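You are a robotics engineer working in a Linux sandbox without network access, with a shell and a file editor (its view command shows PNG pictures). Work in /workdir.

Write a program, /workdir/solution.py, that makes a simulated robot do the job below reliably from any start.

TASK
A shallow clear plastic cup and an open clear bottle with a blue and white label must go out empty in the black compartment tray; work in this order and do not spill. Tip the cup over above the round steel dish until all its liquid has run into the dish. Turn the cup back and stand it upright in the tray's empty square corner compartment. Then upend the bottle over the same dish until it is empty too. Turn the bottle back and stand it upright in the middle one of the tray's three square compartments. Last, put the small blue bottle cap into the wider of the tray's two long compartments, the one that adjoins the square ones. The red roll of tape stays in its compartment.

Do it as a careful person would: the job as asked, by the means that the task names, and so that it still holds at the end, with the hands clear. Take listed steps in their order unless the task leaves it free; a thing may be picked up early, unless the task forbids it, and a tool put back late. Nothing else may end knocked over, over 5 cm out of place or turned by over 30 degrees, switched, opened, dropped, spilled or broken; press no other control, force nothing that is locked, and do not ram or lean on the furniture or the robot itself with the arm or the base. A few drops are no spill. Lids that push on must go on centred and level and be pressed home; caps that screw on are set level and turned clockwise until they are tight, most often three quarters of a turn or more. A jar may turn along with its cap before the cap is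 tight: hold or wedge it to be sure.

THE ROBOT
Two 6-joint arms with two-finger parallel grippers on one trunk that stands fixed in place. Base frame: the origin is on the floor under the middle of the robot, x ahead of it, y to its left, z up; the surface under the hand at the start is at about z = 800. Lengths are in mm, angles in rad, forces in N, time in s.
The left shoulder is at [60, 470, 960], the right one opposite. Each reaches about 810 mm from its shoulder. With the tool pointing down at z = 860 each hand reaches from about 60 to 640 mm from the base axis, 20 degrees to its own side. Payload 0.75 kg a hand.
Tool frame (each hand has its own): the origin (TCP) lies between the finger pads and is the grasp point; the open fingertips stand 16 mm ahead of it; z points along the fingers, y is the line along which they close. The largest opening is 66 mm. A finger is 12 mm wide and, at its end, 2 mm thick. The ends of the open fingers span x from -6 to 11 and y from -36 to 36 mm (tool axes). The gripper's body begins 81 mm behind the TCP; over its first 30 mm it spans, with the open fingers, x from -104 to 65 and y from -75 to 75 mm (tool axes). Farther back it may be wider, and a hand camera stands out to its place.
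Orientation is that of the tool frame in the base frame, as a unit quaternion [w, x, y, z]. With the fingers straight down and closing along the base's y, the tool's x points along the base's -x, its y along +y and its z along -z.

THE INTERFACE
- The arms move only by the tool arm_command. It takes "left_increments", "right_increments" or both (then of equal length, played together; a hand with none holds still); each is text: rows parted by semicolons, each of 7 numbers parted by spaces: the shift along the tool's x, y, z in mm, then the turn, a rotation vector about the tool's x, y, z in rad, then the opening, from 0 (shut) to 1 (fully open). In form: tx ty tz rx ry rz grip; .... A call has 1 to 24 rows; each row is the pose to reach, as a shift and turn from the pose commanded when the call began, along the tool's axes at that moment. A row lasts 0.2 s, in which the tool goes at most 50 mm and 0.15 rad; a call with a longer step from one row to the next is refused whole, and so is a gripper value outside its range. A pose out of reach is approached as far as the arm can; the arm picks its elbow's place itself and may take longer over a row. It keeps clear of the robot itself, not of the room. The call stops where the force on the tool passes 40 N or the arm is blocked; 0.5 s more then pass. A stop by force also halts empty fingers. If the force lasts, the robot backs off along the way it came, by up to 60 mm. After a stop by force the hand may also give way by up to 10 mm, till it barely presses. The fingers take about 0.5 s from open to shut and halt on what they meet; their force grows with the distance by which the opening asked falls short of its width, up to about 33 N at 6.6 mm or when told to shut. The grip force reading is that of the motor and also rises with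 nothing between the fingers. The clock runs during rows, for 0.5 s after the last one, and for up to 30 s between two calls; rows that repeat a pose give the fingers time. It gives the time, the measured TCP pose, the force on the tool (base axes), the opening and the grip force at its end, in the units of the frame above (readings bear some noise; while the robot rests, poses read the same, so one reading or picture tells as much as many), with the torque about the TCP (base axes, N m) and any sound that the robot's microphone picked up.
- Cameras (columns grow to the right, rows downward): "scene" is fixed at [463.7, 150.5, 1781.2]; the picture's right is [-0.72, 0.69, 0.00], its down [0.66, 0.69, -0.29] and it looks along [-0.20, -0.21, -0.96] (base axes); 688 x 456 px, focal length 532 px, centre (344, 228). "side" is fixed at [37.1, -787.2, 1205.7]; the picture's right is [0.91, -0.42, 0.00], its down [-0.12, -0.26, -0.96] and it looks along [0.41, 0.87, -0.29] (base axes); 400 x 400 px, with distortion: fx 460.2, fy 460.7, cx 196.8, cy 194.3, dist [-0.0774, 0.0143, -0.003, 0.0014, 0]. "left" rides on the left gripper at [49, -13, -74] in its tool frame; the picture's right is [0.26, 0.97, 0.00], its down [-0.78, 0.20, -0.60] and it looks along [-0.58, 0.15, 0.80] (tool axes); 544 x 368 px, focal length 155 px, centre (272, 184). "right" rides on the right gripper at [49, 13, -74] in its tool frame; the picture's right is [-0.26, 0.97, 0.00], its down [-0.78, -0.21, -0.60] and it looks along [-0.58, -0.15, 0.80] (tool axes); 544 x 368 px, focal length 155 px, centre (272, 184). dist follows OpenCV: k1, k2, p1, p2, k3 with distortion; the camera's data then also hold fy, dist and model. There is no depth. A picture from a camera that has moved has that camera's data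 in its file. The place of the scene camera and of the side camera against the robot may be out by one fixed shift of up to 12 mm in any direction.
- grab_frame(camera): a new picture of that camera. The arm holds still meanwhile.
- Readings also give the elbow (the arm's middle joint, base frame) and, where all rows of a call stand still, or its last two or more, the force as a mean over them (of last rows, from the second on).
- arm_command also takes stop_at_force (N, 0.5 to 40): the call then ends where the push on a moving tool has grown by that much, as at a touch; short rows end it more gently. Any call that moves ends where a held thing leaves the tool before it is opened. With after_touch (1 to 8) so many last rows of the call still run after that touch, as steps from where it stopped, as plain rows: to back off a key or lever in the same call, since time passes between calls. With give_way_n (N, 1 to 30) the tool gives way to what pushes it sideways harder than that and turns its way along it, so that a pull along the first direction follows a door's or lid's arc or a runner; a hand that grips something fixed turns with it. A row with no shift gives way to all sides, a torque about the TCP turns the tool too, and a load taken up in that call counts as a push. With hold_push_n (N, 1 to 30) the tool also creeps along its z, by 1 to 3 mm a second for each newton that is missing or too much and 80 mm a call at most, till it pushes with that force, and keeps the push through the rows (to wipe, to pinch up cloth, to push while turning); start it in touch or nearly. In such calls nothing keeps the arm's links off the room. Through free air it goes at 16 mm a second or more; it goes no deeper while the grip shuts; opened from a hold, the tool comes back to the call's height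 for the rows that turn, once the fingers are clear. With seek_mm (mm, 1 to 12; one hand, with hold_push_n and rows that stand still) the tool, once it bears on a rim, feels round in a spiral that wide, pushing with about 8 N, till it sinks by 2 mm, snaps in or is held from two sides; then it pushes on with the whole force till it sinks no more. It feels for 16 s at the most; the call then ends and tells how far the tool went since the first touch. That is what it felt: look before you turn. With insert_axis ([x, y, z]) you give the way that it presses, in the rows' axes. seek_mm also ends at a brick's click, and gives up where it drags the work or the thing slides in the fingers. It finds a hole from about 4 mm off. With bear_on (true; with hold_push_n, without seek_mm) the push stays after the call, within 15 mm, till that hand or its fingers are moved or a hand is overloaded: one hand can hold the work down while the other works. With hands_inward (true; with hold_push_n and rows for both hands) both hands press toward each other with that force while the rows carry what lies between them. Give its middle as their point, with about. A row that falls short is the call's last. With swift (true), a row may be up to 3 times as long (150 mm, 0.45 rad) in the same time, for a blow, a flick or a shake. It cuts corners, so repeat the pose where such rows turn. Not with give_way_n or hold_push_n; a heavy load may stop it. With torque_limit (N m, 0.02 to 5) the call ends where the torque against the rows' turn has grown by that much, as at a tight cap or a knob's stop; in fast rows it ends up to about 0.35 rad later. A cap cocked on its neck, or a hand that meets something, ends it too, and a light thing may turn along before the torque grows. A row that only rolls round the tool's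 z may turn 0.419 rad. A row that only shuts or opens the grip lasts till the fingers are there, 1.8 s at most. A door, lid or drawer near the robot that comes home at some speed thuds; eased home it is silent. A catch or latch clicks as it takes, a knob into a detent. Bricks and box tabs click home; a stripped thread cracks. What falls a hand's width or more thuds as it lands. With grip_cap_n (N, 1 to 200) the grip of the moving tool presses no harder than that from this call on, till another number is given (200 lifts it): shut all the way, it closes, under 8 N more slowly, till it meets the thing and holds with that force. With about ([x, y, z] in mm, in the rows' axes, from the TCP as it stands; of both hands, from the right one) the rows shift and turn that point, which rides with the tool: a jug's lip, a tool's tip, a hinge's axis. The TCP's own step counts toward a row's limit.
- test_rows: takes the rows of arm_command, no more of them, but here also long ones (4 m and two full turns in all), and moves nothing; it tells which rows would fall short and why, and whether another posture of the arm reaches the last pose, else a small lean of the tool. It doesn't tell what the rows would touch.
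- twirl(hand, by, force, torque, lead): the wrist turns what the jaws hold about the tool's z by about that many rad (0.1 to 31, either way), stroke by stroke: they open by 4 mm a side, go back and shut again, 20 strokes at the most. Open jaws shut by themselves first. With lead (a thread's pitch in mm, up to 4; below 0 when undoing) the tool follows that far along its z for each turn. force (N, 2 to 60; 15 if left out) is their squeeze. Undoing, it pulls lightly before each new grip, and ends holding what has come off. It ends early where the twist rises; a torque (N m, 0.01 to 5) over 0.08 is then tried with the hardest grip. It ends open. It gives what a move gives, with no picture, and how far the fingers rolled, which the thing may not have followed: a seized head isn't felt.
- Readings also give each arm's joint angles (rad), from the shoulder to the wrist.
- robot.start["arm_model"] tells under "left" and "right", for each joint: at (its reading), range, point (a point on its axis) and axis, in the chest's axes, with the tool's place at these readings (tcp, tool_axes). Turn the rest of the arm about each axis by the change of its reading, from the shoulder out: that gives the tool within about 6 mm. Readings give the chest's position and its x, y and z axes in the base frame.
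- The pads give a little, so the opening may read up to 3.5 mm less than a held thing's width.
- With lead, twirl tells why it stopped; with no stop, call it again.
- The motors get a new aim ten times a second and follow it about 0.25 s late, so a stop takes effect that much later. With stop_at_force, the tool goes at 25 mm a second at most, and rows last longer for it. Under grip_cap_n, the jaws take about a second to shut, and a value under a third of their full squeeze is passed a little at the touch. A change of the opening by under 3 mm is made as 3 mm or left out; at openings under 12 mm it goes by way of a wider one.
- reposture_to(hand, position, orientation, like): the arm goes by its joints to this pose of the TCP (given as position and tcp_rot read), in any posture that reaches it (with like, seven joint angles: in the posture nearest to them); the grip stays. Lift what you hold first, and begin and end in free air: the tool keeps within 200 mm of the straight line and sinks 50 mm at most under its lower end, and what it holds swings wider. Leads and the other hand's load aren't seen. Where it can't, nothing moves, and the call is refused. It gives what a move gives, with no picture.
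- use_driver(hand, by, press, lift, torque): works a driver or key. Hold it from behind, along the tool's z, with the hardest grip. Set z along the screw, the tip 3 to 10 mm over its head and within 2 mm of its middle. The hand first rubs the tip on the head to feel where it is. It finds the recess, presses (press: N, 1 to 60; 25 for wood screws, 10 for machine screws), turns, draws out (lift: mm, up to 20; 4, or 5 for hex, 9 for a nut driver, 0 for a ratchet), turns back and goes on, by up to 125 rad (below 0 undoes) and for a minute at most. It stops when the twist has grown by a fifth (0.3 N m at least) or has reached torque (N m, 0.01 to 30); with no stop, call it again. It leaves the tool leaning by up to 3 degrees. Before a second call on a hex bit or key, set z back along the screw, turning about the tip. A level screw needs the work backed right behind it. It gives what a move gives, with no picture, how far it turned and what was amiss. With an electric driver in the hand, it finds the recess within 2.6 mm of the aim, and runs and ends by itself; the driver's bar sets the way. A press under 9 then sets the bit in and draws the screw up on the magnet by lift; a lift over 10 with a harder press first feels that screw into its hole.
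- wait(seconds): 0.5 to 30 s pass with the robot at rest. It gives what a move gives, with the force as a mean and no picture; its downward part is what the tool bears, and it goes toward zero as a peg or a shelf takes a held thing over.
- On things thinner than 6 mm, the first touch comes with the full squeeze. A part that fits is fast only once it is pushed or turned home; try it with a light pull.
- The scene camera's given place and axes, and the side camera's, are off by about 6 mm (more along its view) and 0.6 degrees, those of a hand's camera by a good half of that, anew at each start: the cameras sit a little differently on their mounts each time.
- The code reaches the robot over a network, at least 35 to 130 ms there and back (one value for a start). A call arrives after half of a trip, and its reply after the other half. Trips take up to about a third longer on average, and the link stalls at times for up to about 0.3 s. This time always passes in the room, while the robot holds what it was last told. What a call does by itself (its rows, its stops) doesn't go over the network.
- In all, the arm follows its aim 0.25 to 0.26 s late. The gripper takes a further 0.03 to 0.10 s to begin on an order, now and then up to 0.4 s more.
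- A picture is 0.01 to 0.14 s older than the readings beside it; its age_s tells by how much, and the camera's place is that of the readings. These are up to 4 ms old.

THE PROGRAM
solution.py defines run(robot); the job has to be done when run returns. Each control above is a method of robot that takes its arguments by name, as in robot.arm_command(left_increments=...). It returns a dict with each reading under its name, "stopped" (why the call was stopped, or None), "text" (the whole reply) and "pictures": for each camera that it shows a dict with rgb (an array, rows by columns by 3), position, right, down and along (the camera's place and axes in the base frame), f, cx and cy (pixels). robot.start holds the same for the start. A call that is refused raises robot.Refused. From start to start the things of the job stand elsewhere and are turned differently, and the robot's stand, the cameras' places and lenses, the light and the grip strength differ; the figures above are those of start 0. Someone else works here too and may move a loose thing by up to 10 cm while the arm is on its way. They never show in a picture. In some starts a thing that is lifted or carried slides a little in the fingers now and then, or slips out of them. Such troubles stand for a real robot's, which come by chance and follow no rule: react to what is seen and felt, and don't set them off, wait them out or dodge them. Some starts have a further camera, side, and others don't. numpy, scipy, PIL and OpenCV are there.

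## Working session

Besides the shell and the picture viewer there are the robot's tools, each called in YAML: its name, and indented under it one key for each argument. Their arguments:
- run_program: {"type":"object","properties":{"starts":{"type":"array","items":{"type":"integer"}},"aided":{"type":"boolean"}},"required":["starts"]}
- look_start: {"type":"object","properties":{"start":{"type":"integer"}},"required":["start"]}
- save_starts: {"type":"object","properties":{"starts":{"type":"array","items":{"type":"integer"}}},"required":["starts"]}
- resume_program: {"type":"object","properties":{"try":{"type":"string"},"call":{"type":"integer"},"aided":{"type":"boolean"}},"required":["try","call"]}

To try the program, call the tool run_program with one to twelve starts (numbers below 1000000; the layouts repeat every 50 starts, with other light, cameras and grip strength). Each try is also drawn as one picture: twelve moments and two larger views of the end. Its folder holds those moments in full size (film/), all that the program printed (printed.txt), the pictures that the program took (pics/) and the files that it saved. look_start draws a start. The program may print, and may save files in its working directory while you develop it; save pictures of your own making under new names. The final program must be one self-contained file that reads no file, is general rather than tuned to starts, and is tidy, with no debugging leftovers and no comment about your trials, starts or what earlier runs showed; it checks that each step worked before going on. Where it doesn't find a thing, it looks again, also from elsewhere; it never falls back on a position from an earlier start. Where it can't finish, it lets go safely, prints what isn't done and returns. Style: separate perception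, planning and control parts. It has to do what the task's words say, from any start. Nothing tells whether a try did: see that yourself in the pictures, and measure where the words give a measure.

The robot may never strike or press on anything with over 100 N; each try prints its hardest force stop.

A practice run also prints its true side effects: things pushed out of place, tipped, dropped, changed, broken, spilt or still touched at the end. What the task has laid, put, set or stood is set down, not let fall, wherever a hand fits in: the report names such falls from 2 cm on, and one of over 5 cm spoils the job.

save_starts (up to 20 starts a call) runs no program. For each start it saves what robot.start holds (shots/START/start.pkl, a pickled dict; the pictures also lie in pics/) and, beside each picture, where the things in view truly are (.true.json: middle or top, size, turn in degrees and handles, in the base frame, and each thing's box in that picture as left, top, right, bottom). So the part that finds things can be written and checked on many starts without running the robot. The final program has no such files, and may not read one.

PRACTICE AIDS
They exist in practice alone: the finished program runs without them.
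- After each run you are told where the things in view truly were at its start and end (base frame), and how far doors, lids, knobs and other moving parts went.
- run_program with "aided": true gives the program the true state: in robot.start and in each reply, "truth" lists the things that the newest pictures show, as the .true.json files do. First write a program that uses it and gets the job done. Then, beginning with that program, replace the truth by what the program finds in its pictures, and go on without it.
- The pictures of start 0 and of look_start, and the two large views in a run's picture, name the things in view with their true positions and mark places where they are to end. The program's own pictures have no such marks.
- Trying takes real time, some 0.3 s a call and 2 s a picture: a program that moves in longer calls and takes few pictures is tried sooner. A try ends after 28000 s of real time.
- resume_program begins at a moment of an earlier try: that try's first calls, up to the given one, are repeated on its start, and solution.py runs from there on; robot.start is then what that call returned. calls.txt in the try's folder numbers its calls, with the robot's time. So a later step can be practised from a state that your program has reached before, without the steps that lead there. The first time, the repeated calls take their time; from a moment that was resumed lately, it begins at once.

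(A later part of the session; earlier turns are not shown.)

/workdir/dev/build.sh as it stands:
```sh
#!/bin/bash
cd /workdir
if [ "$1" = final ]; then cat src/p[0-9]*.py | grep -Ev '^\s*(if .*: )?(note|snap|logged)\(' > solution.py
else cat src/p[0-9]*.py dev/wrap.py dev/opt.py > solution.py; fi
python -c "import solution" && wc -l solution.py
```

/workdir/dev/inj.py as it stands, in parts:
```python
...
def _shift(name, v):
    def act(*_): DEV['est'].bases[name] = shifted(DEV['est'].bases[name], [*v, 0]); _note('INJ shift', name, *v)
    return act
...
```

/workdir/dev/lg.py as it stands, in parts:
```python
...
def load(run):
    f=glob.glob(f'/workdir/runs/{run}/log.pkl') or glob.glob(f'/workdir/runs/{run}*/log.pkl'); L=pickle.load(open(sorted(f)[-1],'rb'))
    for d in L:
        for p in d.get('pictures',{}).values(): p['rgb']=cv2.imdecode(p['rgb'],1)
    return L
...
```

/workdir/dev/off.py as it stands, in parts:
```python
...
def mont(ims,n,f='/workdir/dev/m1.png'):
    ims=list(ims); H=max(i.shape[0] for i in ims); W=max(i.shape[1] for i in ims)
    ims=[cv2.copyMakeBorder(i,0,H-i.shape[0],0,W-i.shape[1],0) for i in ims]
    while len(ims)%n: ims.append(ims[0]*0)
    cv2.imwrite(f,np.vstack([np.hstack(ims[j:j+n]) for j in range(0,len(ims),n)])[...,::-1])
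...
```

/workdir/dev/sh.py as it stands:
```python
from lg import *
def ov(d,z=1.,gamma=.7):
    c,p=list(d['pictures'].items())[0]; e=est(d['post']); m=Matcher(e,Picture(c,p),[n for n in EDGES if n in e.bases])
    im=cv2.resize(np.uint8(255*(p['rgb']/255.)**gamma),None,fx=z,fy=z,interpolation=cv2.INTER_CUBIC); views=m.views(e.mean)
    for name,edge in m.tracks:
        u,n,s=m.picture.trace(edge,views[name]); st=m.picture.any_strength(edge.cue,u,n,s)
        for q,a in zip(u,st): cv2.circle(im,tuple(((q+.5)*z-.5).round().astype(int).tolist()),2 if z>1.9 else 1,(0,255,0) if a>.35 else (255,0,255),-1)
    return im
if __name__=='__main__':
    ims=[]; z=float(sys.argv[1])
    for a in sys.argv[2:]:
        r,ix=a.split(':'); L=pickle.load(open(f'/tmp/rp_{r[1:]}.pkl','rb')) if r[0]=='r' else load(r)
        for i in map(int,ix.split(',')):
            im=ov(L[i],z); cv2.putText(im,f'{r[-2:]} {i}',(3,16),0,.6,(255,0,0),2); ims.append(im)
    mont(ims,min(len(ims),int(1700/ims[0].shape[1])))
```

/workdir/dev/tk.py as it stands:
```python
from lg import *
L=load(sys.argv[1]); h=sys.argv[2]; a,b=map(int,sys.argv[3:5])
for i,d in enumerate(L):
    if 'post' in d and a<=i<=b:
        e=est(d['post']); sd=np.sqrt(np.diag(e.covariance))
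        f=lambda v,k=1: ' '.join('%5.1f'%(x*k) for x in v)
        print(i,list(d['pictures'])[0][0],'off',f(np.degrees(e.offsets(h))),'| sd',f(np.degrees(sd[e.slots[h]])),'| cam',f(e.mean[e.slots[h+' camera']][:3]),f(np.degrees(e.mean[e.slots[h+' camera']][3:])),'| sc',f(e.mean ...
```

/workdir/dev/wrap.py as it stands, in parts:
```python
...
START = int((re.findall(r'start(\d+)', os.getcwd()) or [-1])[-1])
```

View /workdir/runs/053_start433/film.png

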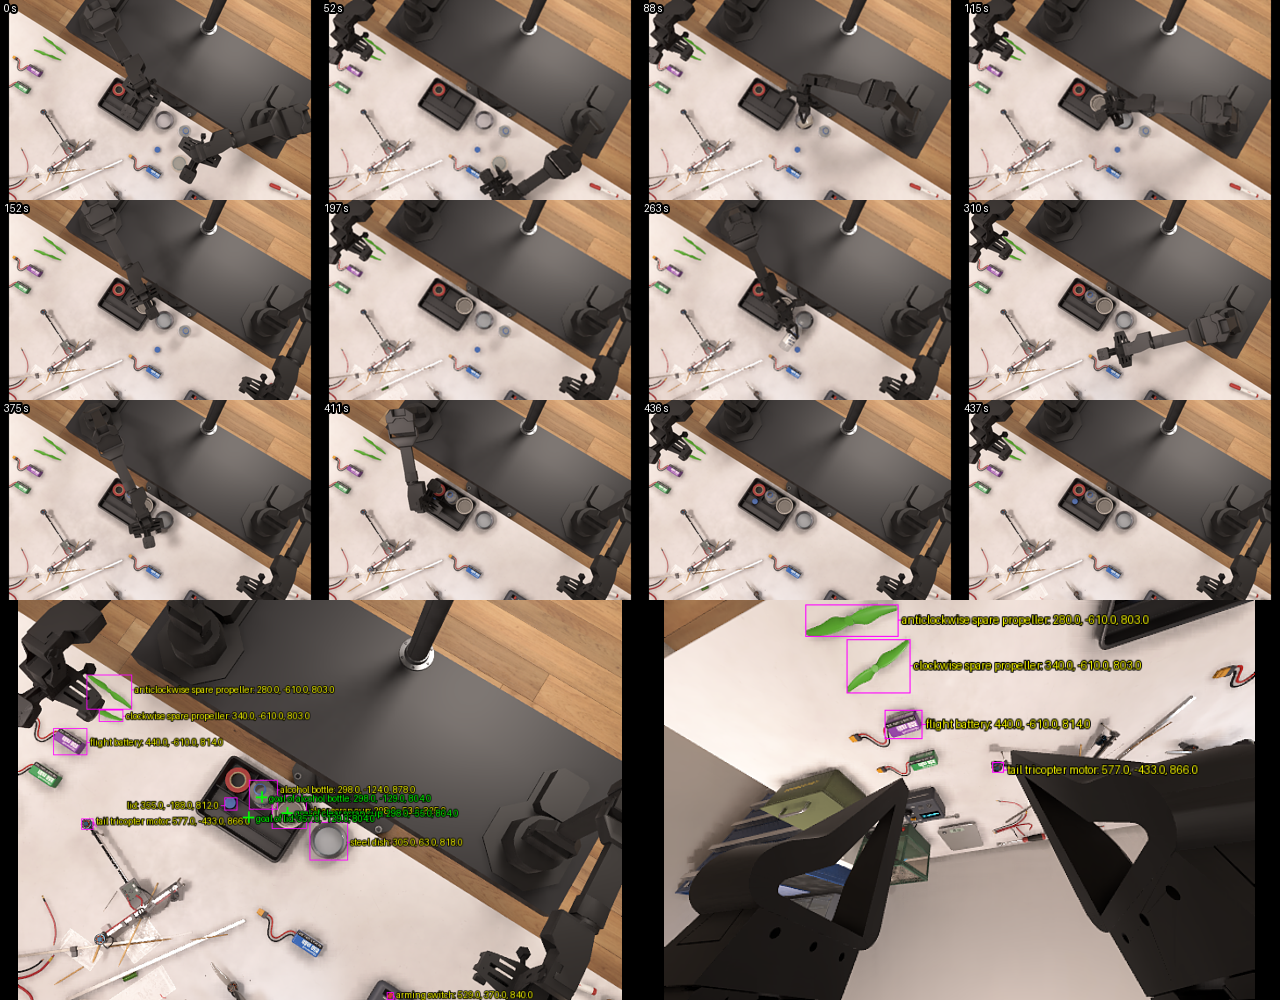

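```bash
cd /workdir/dev; export OMP_NUM_THREADS=1 OPENBLAS_NUM_THREADS=1; python lg.py 053_start427 28 60 | cut -c1-200; python tk.py 053_start427 left 25 62 | cut -c1-250
```

```text
28 left  cup 0.82/44 
29 ## amiss dish 0.00/1
30   t59 l [ 0.8 -0.   1.1] [ 0  1  2  4 -1 -1] F10 g3.4
31 left  cup 0.95/44 cap 1.00/10 
34   t73 l [ 0.5  1.1 -1.5] [ 2 -1 -4  4  4 -4] F7 g3.4
35 scene  tray 0.91/53 cup 0.97/31 bottle 0.87/70 cap 0.79/24 dish 0.97/34 
36 left  cup 0.95/44 cap 1.00/26 dish 0.54/24 
37 ## retry dish 0.33 0.54 24 True
38 ## amiss tray 0.00/5
39 ## pour cup 0.87 115.03
40   t79 l [ 0.2  2.4 -0.9] [ 3  2 -4 -5 -5  8] F15 g3.4
42   t88 l [ 0.4 -1.6  2. ] [-1  1  6  2  1 -7] F9 g3.4
44 left  tray 0.94/49 cup 0.93/44 dish 0.62/13 
45 ## tilt 115.59
47   t103 l [-0.  -1.7  1.6] [ 0  0  5 -6 -1  7] F16 g3.4
48 left  cup 0.93/44 cap 1.00/26 dish 0.67/27 
49 ## amiss tray 0.55/11
50   t110 l [ 0.1 -0.  -0.9] [ -1   0  -3   4   6 -11] F19 g3.4
51 scene  tray 0.90/51 cup 0.85/13 bottle 0.89/70 cap 1.00/24 dish 0.93/56 
52 left  tray 1.00/31 cup 0.93/44 
53 ## goal cup [-38.5  74.5  11.2]
54   t113 l [ 0.4  0.8 -0.1] [ 1  3 -5  0  5 -2] F6 g3.4
55 scene  tray 0.90/51 cup 1.00/14 bottle 0.87/70 cap 1.00/24 dish 0.90/52 
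56 left  tray 0.96/28 cup 0.93/44 
57   t116 l [ 0.1 -0.2 -2.7] [-1 -7  4  4  0  1] F8 g3.4
58   t117 l [-0.6 -0.2  1.9] [ 0  4 -2 -5  0 -2] F21 g3.4
59   t118 l [ 0.2 -1.2  1.1] [ 0  0  2 -5  2  0] F19 g3.4
60 left  tray 1.00/22 cup 0.84/44 
28 l off  -1.2  -0.4  -0.3   1.5   0.1   2.5 | sd   0.4   0.2   0.3   0.2   0.3   0.3 | cam   1.7  -4.5  -7.1  -0.1  -0.3   0.1 | sc   0.3  -2.1  -2.2 | bz 800.4 | cup 312.7 214.6 801.3 dish 348.9  65.2
31 l off  -1.2  -0.4  -0.3   1.6   0.1   2.5 | sd   0.4   0.2   0.3   0.2   0.3   0.3 | cam   1.7  -4.5  -7.1  -0.1  -0.3   0.1 | sc   0.3  -2.1  -2.2 | bz 800.4 | cup 313.5 214.7 832.9 dish 349.0  65.2
35 s off  -1.2  -0.4  -0.3   1.7   0.2   2.6 | sd   0.4   0.2   0.3   0.2   0.3   0.3 | cam   1.7  -4.6  -7.2  -0.1  -0.3   0.1 | sc   0.6  -2.7  -2.5 | bz 800.5 | cup 328.7  41.5 846.7 dish 348.3  65.0
36 l off  -1.1   0.1  -0.0   1.8   0.5   2.2 | sd   0.6   0.3   0.4   0.8   0.6   1.0 | cam   1.7  -4.6  -7.1  -0.1  -0.3   0.1 | sc   0.6  -2.7  -2.5 | bz 800.5 | cup 326.9  44.3 840.2 dish 348.6  66.8
44 l off  -0.4   0.2  -0.3   1.2   0.4   4.2 | sd   0.4   0.3   0.3   0.2   0.3   0.3 | cam   1.7  -4.4  -7.2  -0.0  -0.3   0.1 | sc   0.6  -2.9  -2.3 | bz 801.4 | cup 344.0  53.7 891.1 dish 343.5  62.5
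48 l off  -0.1   0.0  -0.5   1.3   0.8   4.0 | sd   0.4   0.3   0.3   0.2   0.2   0.3 | cam   1.7  -4.3  -7.2   0.0  -0.3   0.1 | sc   0.5  -2.9  -2.3 | bz 801.4 | cup 327.0  36.3 850.9 dish 343.5  61.4
51 s off  -0.2  -0.1  -0.5   1.6   0.5   3.9 | sd   0.4   0.2   0.3   0.2   0.2   0.3 | cam   1.6  -4.2  -7.2   0.1  -0.2   0.1 | sc   0.9  -3.2  -2.6 | bz 801.5 | cup 295.8 -61.1 860.0 dish 343.4  62.1
52 l off  -0.2   0.1  -0.5   1.7   0.5   4.1 | sd   0.4   0.2   0.3   0.2   0.2   0.3 | cam   1.6  -4.2  -7.2   0.1  -0.2   0.1 | sc   0.9  -3.0  -2.5 | bz 801.1 | cup 296.3 -59.9 857.8 dish 343.7  62.6
55 s off  -0.2   0.1  -0.5   1.7   0.5   4.1 | sd   0.4   0.2   0.3   0.2   0.2   0.2 | cam   1.6  -4.1  -7.2   0.1  -0.2   0.2 | sc   1.1  -3.3  -2.8 | bz 801.1 | cup 295.3 -58.4 843.9 dish 343.8  63.1
56 l off  -0.2   0.1  -0.5   1.7   0.5   4.1 | sd   0.4   0.2   0.3   0.2   0.2   0.2 | cam   1.6  -4.1  -7.2   0.1  -0.2   0.2 | sc   1.2  -3.3  -2.8 | bz 801.0 | cup 295.4 -58.0 843.0 dish 344.0  63.2
60 l off  -0.2   0.2  -0.5   1.7   0.5   4.1 | sd   0.4   0.2   0.3   0.2   0.2   0.2 | cam   1.6  -4.2  -7.2   0.1  -0.2   0.2 | sc   1.2  -3.2  -2.8 | bz 801.0 | cup 295.7 -59.4 824.6 dish 344.1  63.1
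62 l off  -0.2   0.2  -0.5   1.7   0.5   4.1 | sd   0.4   0.2   0.3   0.2   0.2   0.2 | cam   1.6  -4.2  -7.2   0.1  -0.2   0.2 | sc   1.2  -3.2  -2.8 | bz 801.0 | cup 296.0 -58.5 812.2 dish 344.1  63.0
```

```bash
cd /workdir/dev; export OMP_NUM_THREADS=1 OPENBLAS_NUM_THREADS=1; python - <<'E'
from sh import *
L=load('053_start427')
d=dict(L[36]); d['post']=d['est']
ims=[ov(d,2.)[0:500,200:1000],ov(L[36],2.)[0:500,200:1000],ov(L[48],2.)[0:500,200:1000],ov(L[44],2.)[0:500,200:1000]]
mont(ims,2)
E
```

```text
(no output)
```

View /workdir/dev/m1.png

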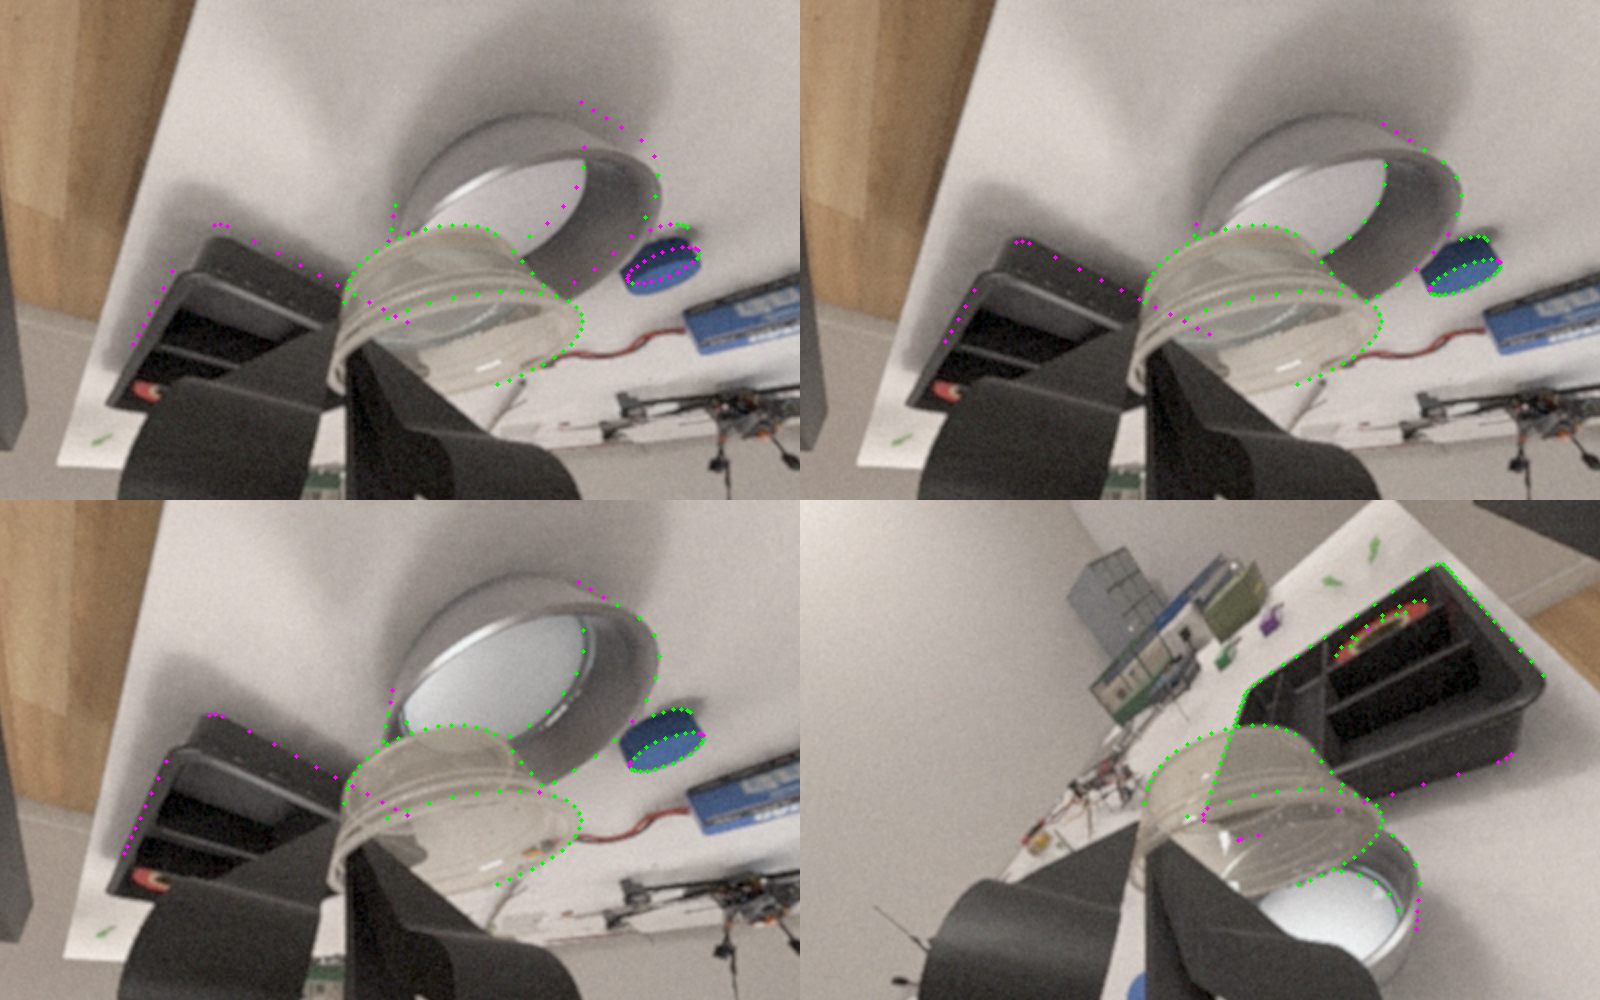

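```bash
cd /workdir/dev; cat > faults.py <<'E'
TODO = {
 61: [('errand cup', _shift('cup', (-40, 55))), ('gripped bottle', _shift('dish', (30, 40)))],
 62: [('gripped cup', 1, stay), ('gripped bottle', _shift('tray', (25, -30)))],
 63: [('goal bottle', 1, stop), ('gripped cap', 1, stay), ('gripped cup', _shift('tray', (-60, 50)))],
 64: [('gripped cup', _shift('dish', (12, -12))), ('errand bottle', _shift('bottle', (15, 10))), ('gripped cap', _shift('tray', (-10, 12)))],
 65: [('errand cup', _shift('cup', (9, -9))), ('gripped cup', _shift('tray', (7, 7))), ('gripped bottle', _shift('dish', (-7, 6))), ('errand cap', _shift('cap', (10, 8)))],
}.get(START, [])
E
cat inj.py faults.py > opt.py; ./build.sh
```

```text
1974 solution.py
```

run_program:
  starts: [61,62,63,64,65]
  aided: true

```text
start 61: the program ran to its end; ended at 379 s after 177 calls; force stops 0; side effects: none; picture: runs/054_start61/film.png
truly, at the start (base frame, mm): clear scrap cup middle [436.0, 299.0, 816.0], turned -111.0 degrees; steel dish middle [344.0, 47.0, 818.0], turned 174.0 degrees; tray top [347.0, -106.0, 804.0], turned -90.0 degrees; alcohol bottle middle [488.0, 198.0, 874.0], turned 74.0 degrees; tray top [347.0, -180.0, 804.0], turned -90.0 degrees; lid middle [490.0, 60.0, 808.0], turned -90.0 degrees; tray top [406.0, -180.0, 804.0], turned -90.0 degrees; parts tray middle [385.0, -180.0, 817.0], turned -90.0 degrees; insulating tape middle [347.0, -254.0, 813.0], turned -90.0 degrees; blue battery plug middle [585.0, -28.0, 804.0], turned 0.0 degrees; arming switch middle [579.0, 320.0, 840.0], slid to 0.0 (shut 0.0, open 10.0); red lead of the blue battery middle [596.0, 25.0, 804.0]; black lead of the blue battery middle [606.0, 25.0, 803.0]
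truly, at the end (base frame, mm): clear scrap cup middle [347.0, -103.0, 822.0], turned 0.0 degrees; steel dish middle [344.0, 47.0, 818.0], turned 174.0 degrees; tray top [348.0, -105.0, 804.0], turned -90.0 degrees; alcohol bottle middle [348.0, -181.0, 878.0], turned 42.0 degrees; tray top [348.0, -179.0, 804.0], turned -90.0 degrees; lid middle [408.0, -240.0, 812.0], turned 39.0 degrees; tray top [407.0, -179.0, 804.0], turned -90.0 degrees; stubby screwdriver middle [460.0, 620.0, 816.0], turned -110.0 degrees; tail tricopter motor middle [627.0, -483.0, 866.0], turned to -0.0 degrees (shut 0.0, open 360.0); marker pen middle [330.0, 660.0, 809.0], turned -80.0 degrees; throttle stick middle [614.0, 403.0, 849.0], turned to -26.0 degrees (shut -26.0, open 26.0); clockwise spare propeller middle [390.0, -660.0, 803.0], turned -78.0 degrees; anticlockwise spare propeller middle [330.0, -660.0, 803.0], turned -96.0 degrees; circuit board middle [565.0, 530.0, 804.0], turned -90.0 degrees; arming switch middle [579.0, 320.0, 840.0], slid to 0.0 (shut 0.0, open 10.0); insulating tape middle [348.0, -253.0, 813.0], turned -90.0 degrees
truly, parts that move: arming switch slides from 0 (shut) to 10 (open) mm: 0 at the start, 0 to 0 on the way, 0 at the end; tail tricopter motor turns from 0 (shut) to 360 (open) degrees: -0 at the start, -0 to -0 on the way, -0 at the end; throttle stick turns from -26 (shut) to 26 (open) degrees: -26 at the start, -26 to -26 on the way, -26 at the end; pitch stick turns from -26 (shut) to 26 (open) degrees: 0 at the start, 0 to 0 on the way, 0 at the end; beeper switch slides from 0 (shut) to 10 (open) mm: 0 at the start, 0 to 0 on the way, 0 at the end; right tricopter motor turns from 0 (shut) to 360 (open) degrees: -0 at the start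, -0 to -0 on the way, -0 at the end; radio power switch slides from 0 (shut) to 10 (open) mm: 0 at the start, 0 to 0 on the way, 0 at the end; flight camera turns from 0 (shut) to 50 (open) degrees: 17 at the start, 17 to 17 on the way, 17 at the end
bottle: the dish has been moved
Done.

start 62: the program ran to its end; ended at 440 s after 216 calls; force stops 0; side effects: none; picture: runs/054_start62/film.png
truly, at the start (base frame, mm): clear scrap cup middle [341.0, 310.0, 816.0], turned -87.0 degrees; steel dish middle [292.0, 110.0, 818.0], turned -81.0 degrees; tray top [297.0, -56.0, 804.0], turned -90.0 degrees; alcohol bottle middle [456.0, 281.0, 874.0], turned 26.0 degrees; tray top [297.0, -130.0, 804.0], turned -90.0 degrees; lid middle [440.0, 110.0, 808.0], turned -90.0 degrees; tray top [356.0, -130.0, 804.0], turned -90.0 degrees; parts tray middle [335.0, -130.0, 817.0], turned -90.0 degrees; insulating tape middle [297.0, -204.0, 813.0], turned -90.0 degrees; arming switch middle [529.0, 370.0, 840.0], slid to 0.0 (shut 0.0, open 10.0); flight battery middle [535.0, 150.0, 814.0], turned -90.0 degrees; pitch stick middle [573.0, 367.0, 851.0], turned to 0.0 degrees (shut -26.0, open 26.0); blue battery plug middle [535.0, 22.0, 804.0], turned 0.0 degrees; red lead of the blue battery middle [546.0, 75.0, 804.0]; beeper switch middle [529.0, 460.0, 840.0], slid to 0.0 (shut 0.0, open 10.0); black lead of the blue battery middle [556.0, 75.0, 803.0]
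truly, at the end (base frame, mm): clear scrap cup middle [297.0, -52.0, 822.0], turned -52.0 degrees; steel dish middle [292.0, 110.0, 818.0], turned -81.0 degrees; tray top [298.0, -54.0, 804.0], turned -90.0 degrees; alcohol bottle middle [300.0, -129.0, 878.0], turned -31.0 degrees; tray top [298.0, -128.0, 804.0], turned -90.0 degrees; lid middle [355.0, -199.0, 812.0], turned 7.0 degrees; tray top [357.0, -128.0, 804.0], turned -90.0 degrees; beeper switch middle [529.0, 460.0, 840.0], slid to 0.0 (shut 0.0, open 10.0); tail tricopter motor middle [577.0, -433.0, 866.0], turned to -0.0 degrees (shut 0.0, open 360.0); throttle stick middle [564.0, 453.0, 849.0], turned to -26.0 degrees (shut -26.0, open 26.0); arming switch middle [529.0, 370.0, 840.0], slid to 0.0 (shut 0.0, open 10.0); flight battery middle [440.0, -610.0, 814.0], turned -90.0 degrees; clockwise spare propeller middle [340.0, -610.0, 803.0], turned -78.0 degrees; radio power switch middle [577.0, 415.0, 840.0], slid to 0.0 (shut 0.0, open 10.0); pitch stick middle [573.0, 367.0, 851.0], turned to 0.0 degrees (shut -26.0, open 26.0); anticlockwise spare propeller middle [280.0, -610.0, 803.0], turned -96.0 degrees
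truly, parts that move: arming switch slides from 0 (shut) to 10 (open) mm: 0 at the start, 0 to 0 on the way, 0 at the end; pitch stick turns from -26 (shut) to 26 (open) degrees: 0 at the start, 0 to 0 on the way, 0 at the end; beeper switch slides from 0 (shut) to 10 (open) mm: 0 at the start, 0 to 0 on the way, 0 at the end; throttle stick turns from -26 (shut) to 26 (open) degrees: -26 at the start, -26 to -26 on the way, -26 at the end; radio power switch slides from 0 (shut) to 10 (open) mm: 0 at the start, 0 to 0 on the way, 0 at the end; right tricopter motor turns from 0 (shut) to 360 (open) degrees: -0 at the start, -0 to -0 on the way, -0 at the end; tail tricopter motor turns from 0 (shut) to 360 (open) degrees: -0 at the start, -0 to -0 on the way, -0 at the end; front left motor turns from 0 (shut) to 360 (open) degrees: -0 at the start, -0 to -0 on the way, -0 at the end
cup: the cup isn't in the fingers
Done.

start 63: the program ran to its end; ended at 460 s after 215 calls; force stops 0; side effects: none; picture: runs/054_start63/film.png
truly, at the start (base frame, mm): clear scrap cup middle [284.0, 247.0, 816.0], turned 104.0 degrees; steel dish middle [309.0, -48.0, 818.0], turned -1.0 degrees; tray top [297.0, -156.0, 804.0], turned -90.0 degrees; alcohol bottle middle [280.0, 61.0, 874.0], turned -144.0 degrees; tray top [297.0, -230.0, 804.0], turned -90.0 degrees; lid middle [440.0, 10.0, 808.0], turned -90.0 degrees; tray top [356.0, -230.0, 804.0], turned -90.0 degrees; parts tray middle [335.0, -230.0, 817.0], turned -90.0 degrees; insulating tape middle [297.0, -304.0, 813.0], turned -90.0 degrees; flight battery middle [535.0, 50.0, 814.0], turned -90.0 degrees; blue battery plug middle [535.0, -79.0, 804.0], turned 0.0 degrees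; arming switch middle [529.0, 270.0, 840.0], slid to 0.0 (shut 0.0, open 10.0); red lead of the blue battery middle [546.0, -25.0, 804.0]; black lead of the blue battery middle [556.0, -25.0, 803.0]; pitch stick middle [573.0, 267.0, 851.0], turned to 0.0 degrees (shut -26.0, open 26.0); beeper switch middle [529.0, 360.0, 840.0], slid to 0.0 (shut 0.0, open 10.0)
truly, at the end (base frame, mm): clear scrap cup middle [298.0, -152.0, 823.0], turned -130.0 degrees; steel dish middle [309.0, -48.0, 818.0], turned -1.0 degrees; tray top [298.0, -154.0, 804.0], turned -90.0 degrees; alcohol bottle middle [297.0, -224.0, 878.0], turned -65.0 degrees; tray top [298.0, -228.0, 804.0], turned -90.0 degrees; lid middle [356.0, -300.0, 812.0], turned 37.0 degrees; tray top [357.0, -228.0, 804.0], turned -90.0 degrees; stubby screwdriver middle [410.0, 570.0, 816.0], turned -110.0 degrees; tail tricopter motor middle [577.0, -533.0, 866.0], turned to -0.0 degrees (shut 0.0, open 360.0); beeper switch middle [529.0, 360.0, 840.0], slid to 0.0 (shut 0.0, open 10.0); circuit board middle [515.0, 480.0, 804.0], turned -90.0 degrees; throttle stick middle [564.0, 353.0, 849.0], turned to -26.0 degrees (shut -26.0, open 26.0); marker pen middle [280.0, 610.0, 809.0], turned -80.0 degrees; insulating tape middle [297.0, -302.0, 813.0], turned -90.0 degrees; radio power switch middle [577.0, 315.0, 840.0], slid to 0.0 (shut 0.0, open 10.0); arming switch middle [529.0, 270.0, 840.0], slid to 0.0 (shut 0.0, open 10.0)
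truly, parts that move: arming switch slides from 0 (shut) to 10 (open) mm: 0 at the start, 0 to 0 on the way, 0 at the end; pitch stick turns from -26 (shut) to 26 (open) degrees: 0 at the start, 0 to 0 on the way, 0 at the end; beeper switch slides from 0 (shut) to 10 (open) mm: 0 at the start, 0 to 0 on the way, 0 at the end; tail tricopter motor turns from 0 (shut) to 360 (open) degrees: -0 at the start, -0 to -0 on the way, -0 at the end; throttle stick turns from -26 (shut) to 26 (open) degrees: -26 at the start, -26 to -26 on the way, -26 at the end; radio power switch slides from 0 (shut) to 10 (open) mm: 0 at the start, 0 to 0 on the way, 0 at the end; right tricopter motor turns from 0 (shut) to 360 (open) degrees: -0 at the start, -0 to -0 on the way, -0 at the end; front left motor turns from 0 (shut) to 360 (open) degrees: -0 at the start, -0 to -0 on the way, -0 at the end
cup: the tray has been moved
bottle: the right arm was stopped: stopped in row 1 (right hand): the force on the tool changed by as much as was asked; the commanded pose now lies on the row's line, as far along as the tool got
cap: the cap isn't in the fingers
Done.

start 64: the program ran to its end; ended at 369 s after 175 calls; force stops 0; side effects: none; picture: runs/054_start64/film.png
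truly, at the start (base frame, mm): clear scrap cup middle [277.0, 292.0, 816.0], turned 147.0 degrees; steel dish middle [278.0, 23.0, 818.0], turned -168.0 degrees; tray top [297.0, -106.0, 804.0], turned -90.0 degrees; alcohol bottle middle [416.0, 130.0, 874.0], turned 5.0 degrees; tray top [297.0, -180.0, 804.0], turned -90.0 degrees; lid middle [440.0, 60.0, 808.0], turned -90.0 degrees; tray top [356.0, -180.0, 804.0], turned -90.0 degrees; parts tray middle [335.0, -180.0, 817.0], turned -90.0 degrees; insulating tape middle [297.0, -254.0, 813.0], turned -90.0 degrees; arming switch middle [529.0, 320.0, 840.0], slid to 0.0 (shut 0.0, open 10.0); flight battery middle [535.0, 100.0, 814.0], turned -90.0 degrees; blue battery plug middle [535.0, -29.0, 804.0], turned 0.0 degrees; red lead of the blue battery middle [546.0, 25.0, 804.0]; black lead of the blue battery middle [556.0, 25.0, 803.0]; radio transmitter middle [569.0, 360.0, 818.0], turned -90.0 degrees; right tricopter motor middle [610.0, -229.0, 822.0], turned to -0.0 degrees (shut 0.0, open 360.0)
truly, at the end (base frame, mm): clear scrap cup middle [296.0, -102.0, 822.0], turned -52.0 degrees; steel dish middle [278.0, 23.0, 818.0], turned -168.0 degrees; tray top [297.0, -103.0, 804.0], turned -91.0 degrees; alcohol bottle middle [297.0, -174.0, 878.0], turned -16.0 degrees; tray top [296.0, -177.0, 804.0], turned -91.0 degrees; lid middle [351.0, -239.0, 812.0], turned 35.0 degrees; tray top [355.0, -178.0, 804.0], turned -91.0 degrees; tail tricopter motor middle [577.0, -483.0, 866.0], turned to -0.0 degrees (shut 0.0, open 360.0); stubby screwdriver middle [410.0, 620.0, 816.0], turned -110.0 degrees; arming switch middle [529.0, 320.0, 840.0], slid to 0.0 (shut 0.0, open 10.0); flight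 battery middle [440.0, -660.0, 814.0], turned -90.0 degrees; marker pen middle [280.0, 660.0, 809.0], turned -80.0 degrees; clockwise spare propeller middle [340.0, -660.0, 803.0], turned -78.0 degrees; radio transmitter middle [569.0, 360.0, 818.0], turned -90.0 degrees; insulating tape middle [295.0, -251.0, 813.0], turned -91.0 degrees; anticlockwise spare propeller middle [280.0, -660.0, 803.0], turned -96.0 degrees
truly, parts that move: arming switch slides from 0 (shut) to 10 (open) mm: 0 at the start, 0 to 0 on the way, 0 at the end; right tricopter motor turns from 0 (shut) to 360 (open) degrees: -0 at the start, -0 to -0 on the way, -0 at the end; tail tricopter motor turns from 0 (shut) to 360 (open) degrees: -0 at the start, -0 to -0 on the way, -0 at the end; pitch stick turns from -26 (shut) to 26 (open) degrees: 0 at the start, 0 to 0 on the way, 0 at the end; radio power switch slides from 0 (shut) to 10 (open) mm: 0 at the start, 0 to 0 on the way, 0 at the end; front left motor turns from 0 (shut) to 360 (open) degrees: -0 at the start, -0 to -0 on the way, -0 at the end; flight camera turns from 0 (shut) to 50 (open) degrees: 17 at the start, 17 to 17 on the way, 17 at the end
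Done.

start 65: the program ran to its end; ended at 353 s after 169 calls; force stops 0; side effects: none; picture: runs/054_start65/film.png
truly, at the start (base frame, mm): clear scrap cup middle [290.0, 275.0, 816.0], turned 86.0 degrees; steel dish middle [285.0, 25.0, 818.0], turned 71.0 degrees; tray top [297.0, -106.0, 804.0], turned -90.0 degrees; alcohol bottle middle [408.0, 155.0, 874.0], turned -175.0 degrees; tray top [297.0, -180.0, 804.0], turned -90.0 degrees; lid middle [440.0, 60.0, 808.0], turned -90.0 degrees; tray top [356.0, -180.0, 804.0], turned -90.0 degrees; parts tray middle [335.0, -180.0, 817.0], turned -90.0 degrees; insulating tape middle [297.0, -254.0, 813.0], turned -90.0 degrees; flight battery middle [535.0, 100.0, 814.0], turned -90.0 degrees; pitch stick middle [573.0, 317.0, 851.0], turned to 0.0 degrees (shut -26.0, open 26.0); blue battery plug middle [535.0, -29.0, 804.0], turned 0.0 degrees; red lead of the blue battery middle [546.0, 25.0, 804.0]; black lead of the blue battery middle [556.0, 25.0, 803.0]; radio transmitter middle [569.0, 360.0, 818.0], turned -90.0 degrees; throttle stick middle [564.0, 403.0, 849.0], turned to -26.0 degrees (shut -26.0, open 26.0)
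truly, at the end (base frame, mm): clear scrap cup middle [296.0, -104.0, 822.0], turned -77.0 degrees; steel dish middle [285.0, 25.0, 818.0], turned 71.0 degrees; tray top [297.0, -105.0, 804.0], turned -90.0 degrees; alcohol bottle middle [298.0, -180.0, 878.0], turned 154.0 degrees; tray top [297.0, -179.0, 804.0], turned -90.0 degrees; lid middle [353.0, -239.0, 812.0], turned 32.0 degrees; tray top [357.0, -179.0, 804.0], turned -90.0 degrees; tail tricopter motor middle [577.0, -483.0, 866.0], turned to -0.0 degrees (shut 0.0, open 360.0); throttle stick middle [564.0, 403.0, 849.0], turned to -26.0 degrees (shut -26.0, open 26.0); stubby screwdriver middle [410.0, 620.0, 816.0], turned -110.0 degrees; circuit board middle [515.0, 530.0, 804.0], turned -90.0 degrees; flight battery middle [440.0, -660.0, 814.0], turned -90.0 degrees; pitch stick middle [573.0, 317.0, 851.0], turned to 0.0 degrees (shut -26.0, open 26.0); clockwise spare propeller middle [340.0, -660.0, 803.0], turned -78.0 degrees; marker pen middle [280.0, 660.0, 809.0], turned -80.0 degrees; radio transmitter middle [569.0, 360.0, 818.0], turned -90.0 degrees
truly, parts that move: pitch stick turns from -26 (shut) to 26 (open) degrees: 0 at the start, 0 to 0 on the way, 0 at the end; throttle stick turns from -26 (shut) to 26 (open) degrees: -26 at the start, -26 to -26 on the way, -26 at the end; tail tricopter motor turns from 0 (shut) to 360 (open) degrees: -0 at the start, -0 to -0 on the way, -0 at the end; right tricopter motor turns from 0 (shut) to 360 (open) degrees: -0 at the start, -0 to -0 on the way, -0 at the end; arming switch slides from 0 (shut) to 10 (open) mm: 0 at the start, 0 to 0 on the way, 0 at the end; radio power switch slides from 0 (shut) to 10 (open) mm: 0 at the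 start, 0 to 0 on the way, 0 at the end; front left motor turns from 0 (shut) to 360 (open) degrees: -0 at the start, -0 to -0 on the way, -0 at the end; flight camera turns from 0 (shut) to 50 (open) degrees: 17 at the start, 17 to 17 on the way, 17 at the end
Done.
```

```bash
cd /workdir/dev; export OMP_NUM_THREADS=1 OPENBLAS_NUM_THREADS=1; python tl.py 054 | cut -c1-700; diff -r src_053 ../src && echo same
```

```text
start61 |14 cup l60 <15 INJ shift cup -40 55> p0.87/115 let@76 -38,76,30t1 |83 cup r90 <99 seat True 3.98 2.31> |104 bottle l23 <118 INJ shift dish 30 40> <129 TROUBLE the dish has been moved> p3.05/138 let@168 -38,-1,82t1 |176 cap r60 let@213 21,-61,14t9 || END -39,76,22t3 -38,-2,78t0 22,-61,12t0
start62 |14 cup l53 <30 INJ stay> let@31 None <34 TROUBLE the cup isn't in the fingers> |43 cup l53 p1.28/115 let@89 -40,75,28t1 |96 cup r90 <110 MOVED tray[1 2 0]t0> <113 seat True 5.66 2.12> |119 bottle l23 <134 INJ shift tray 25 -30> p3.05/138 let@167 -37,1,78t1 |175 cap l82 let@213 63,176,9t2 |220 cap r67 let@257 18,-71,14t9 || END -39,76,22t2 -36,-1,78t0 19,-71,12t0
start63 |14 cup l53 <31 INJ shift tray -60 50> <46 TROUBLE the tray has been moved> p3.32/115 let@93 -37,76,30t1 |100 cup r90 <114 MOVED tray[1 2 0]t0> <117 seat True 6.65 3.68> |122 bottle r23 p3.41/150 <165 INJ stop> <166 STOP stopped in row 1 (right hand): the force on the tool changed by as much as was asked; the commanded > <167 TROUBLE the right arm was stopped: stopped in row 1 (right hand): the > let@189 -37,2,79t2 |198 cap r67 <214 INJ stay> let@215 -37,2,79t2 <219 TROUBLE the cap isn't in the fingers> |229 cap r74 let@264 19,-72,13t4 || END -38,76,23t4 -39,4,78t0 20,-72,12t0
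start64 |14 cup l60 <30 INJ shift dish 12 -12> p0.88/115 let@77 -39,74,29t1 |84 cup r90 <100 MOVED tray[1 3 0]t0> <103 seat True 5.45 0.48> |108 bottle r23 <109 INJ shift bottle 15 10> p3.05/138 let@163 -37,3,82t1 |171 cap r60 <187 INJ shift tray -10 12> <206 MOVED tray[-2 -1  0]t0> let@209 17,-62,14t8 || END -39,75,22t1 -37,3,78t0 18,-61,12t0
start65 |14 cup l60 <15 INJ shift cup 9 -9> <30 INJ shift tray 7 7> p1.14/115 let@67 -38,75,27t1 |74 cup r90 <92 seat True 5.11 1.15> |97 bottle l23 <113 INJ shift dish -7 6> p3.05/138 let@152 -38,0,81t1 |160 cap r60 <161 INJ shift cap 10 8> let@204 18,-60,14t8 || END -39,75,22t1 -37,-1,78t0 18,-60,12t0
same
```

```bash
cd /workdir/dev; cat build.sh; cat opt.py; ls /workdir/src; diff -r /workdir/src /workdir/dev/src_053 && echo same
```

```text
#!/bin/bash
cd /workdir
if [ "$1" = final ]; then cat src/p[0-9]*.py | grep -Ev '^\s*(if .*: )?(note|snap|logged)\(' > solution.py
else cat src/p[0-9]*.py dev/wrap.py dev/opt.py > solution.py; fi
python -c "import solution" && wc -l solution.py

# ---- fault injection (development only) ----
_note, _fol, PENDING = note, Arm.follow, []
def _shift(name, v):
    def act(*_): DEV['est'].bases[name] = shifted(DEV['est'].bases[name], [*v, 0]); _note('INJ shift', name, *v)
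    return act
def _raw_jaws(arm, gap, rows=5):
    arm.gap = gap; arm.rest(rows * .2)
def stay(arm, path, a, k):
    """the thing stays behind at the lift"""
    _note('INJ stay'); _raw_jaws(arm, min(66, arm.width + 14)); _fol(arm, path, *a, **k); _raw_jaws(arm, 0, 7)
def drop(share):
    def act(arm, path, a, k):
        n = max(int(share * len(path)), 1); _fol(arm, path[:n], *a, **k); _note('INJ drop', arm.tool[:3, 3])
        _raw_jaws(arm, min(66, arm.width + 20)); _raw_jaws(arm, 0, 7); raise Trouble('injected: it left the tool')
    return act
def slide(mm):
    def act(arm, path, a, k):
        _note('INJ slide', mm); _raw_jaws(arm, min(66, arm.width + 12))
        _fol(arm, straight_path(arm.hand, arm.joints, shifted(arm.tool, np.array(mm, float)))[1:], .4); _raw_jaws(arm, 0, 7); _fol(arm, path[-1:], *a, **k)
    return act
def late(name, v):
    def act(arm, path, a, k): _fol(arm, path, *a, **k); DEV['after_look'] = _shift(name, v)
    return act
_conf = Job.confirm
def _c(s, *a, **k):
    _conf(s, *a, **k); DEV.pop('after_look', lambda: 0)()
Job.confirm = _c
def note(*a):
    _note(*a)
    for f in TODO:
        if LOG[-1].get('text', '').startswith(f[0]):
            TODO.remove(f)
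            if len(f) == 2: f[1]()
            else: PENDING.append([f[1], f[2]])
            break
def _f(arm, path, *a, **k):
    if PENDING and len(path) >= PENDING[0][0]: return PENDING.pop(0)[1](arm, path, a, k)
    _fol(arm, path, *a, **k)
Arm.follow = _f
def offset_goal(name, v):
    """set the thing down this far off its goal, once, and skip the check"""
    def act(arm, path, a, k):
        _note('INJ offgoal', *v); job = DEV['job']; e = DEV['est']
        e.bases['tray'] = shifted(e.bases['tray'], [*v, 0]); look, job.eyes.look = job.eyes.look, lambda c, w=(), search=False: set(w)
        rel = job.release
        def release(n):
            job.release = rel; job.eyes.look = look
            e.bases['tray'] = shifted(e.bases['tray'], [-v[0], -v[1], 0]); rel(n)
        job.release = release
        _fol(arm, path, *a, **k)
    return act
_ji = Job.__init__
def _j(s, robot): _ji(s, robot); DEV['job'] = s
Job.__init__ = _j
def stop(arm, path, a, k):
    _note('INJ stop'); real = arm.robot.arm_command
    arm.robot.arm_command = lambda **kw: (delattr(arm.robot, 'arm_command'), real(stop_at_force=1.5, **kw))[1]
    _fol(arm, path, *a, **k)
TODO = {
 61: [('errand cup', _shift('cup', (-40, 55))), ('gripped bottle', _shift('dish', (30, 40)))],
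 62: [('gripped cup', 1, stay), ('gripped bottle', _shift('tray', (25, -30)))],
 63: [('goal bottle', 1, stop), ('gripped cap', 1, stay), ('gripped cup', _shift('tray', (-60, 50)))],
 64: [('gripped cup', _shift('dish', (12, -12))), ('errand bottle', _shift('bottle', (15, 10))), ('gripped cap', _shift('tray', (-10, 12)))],
 65: [('errand cup', _shift('cup', (9, -9))), ('gripped cup', _shift('tray', (7, 7))), ('gripped bottle', _shift('dish', (-7, 6))), ('errand cap', _shift('cap', (10, 8)))],
}.get(START, [])
p1_kin.py
p2_shapes.py
p3_percept.py
p4_find.py
p5_eyes.py
p6_plan.py
p7_control.py
p8_job.py
same
```

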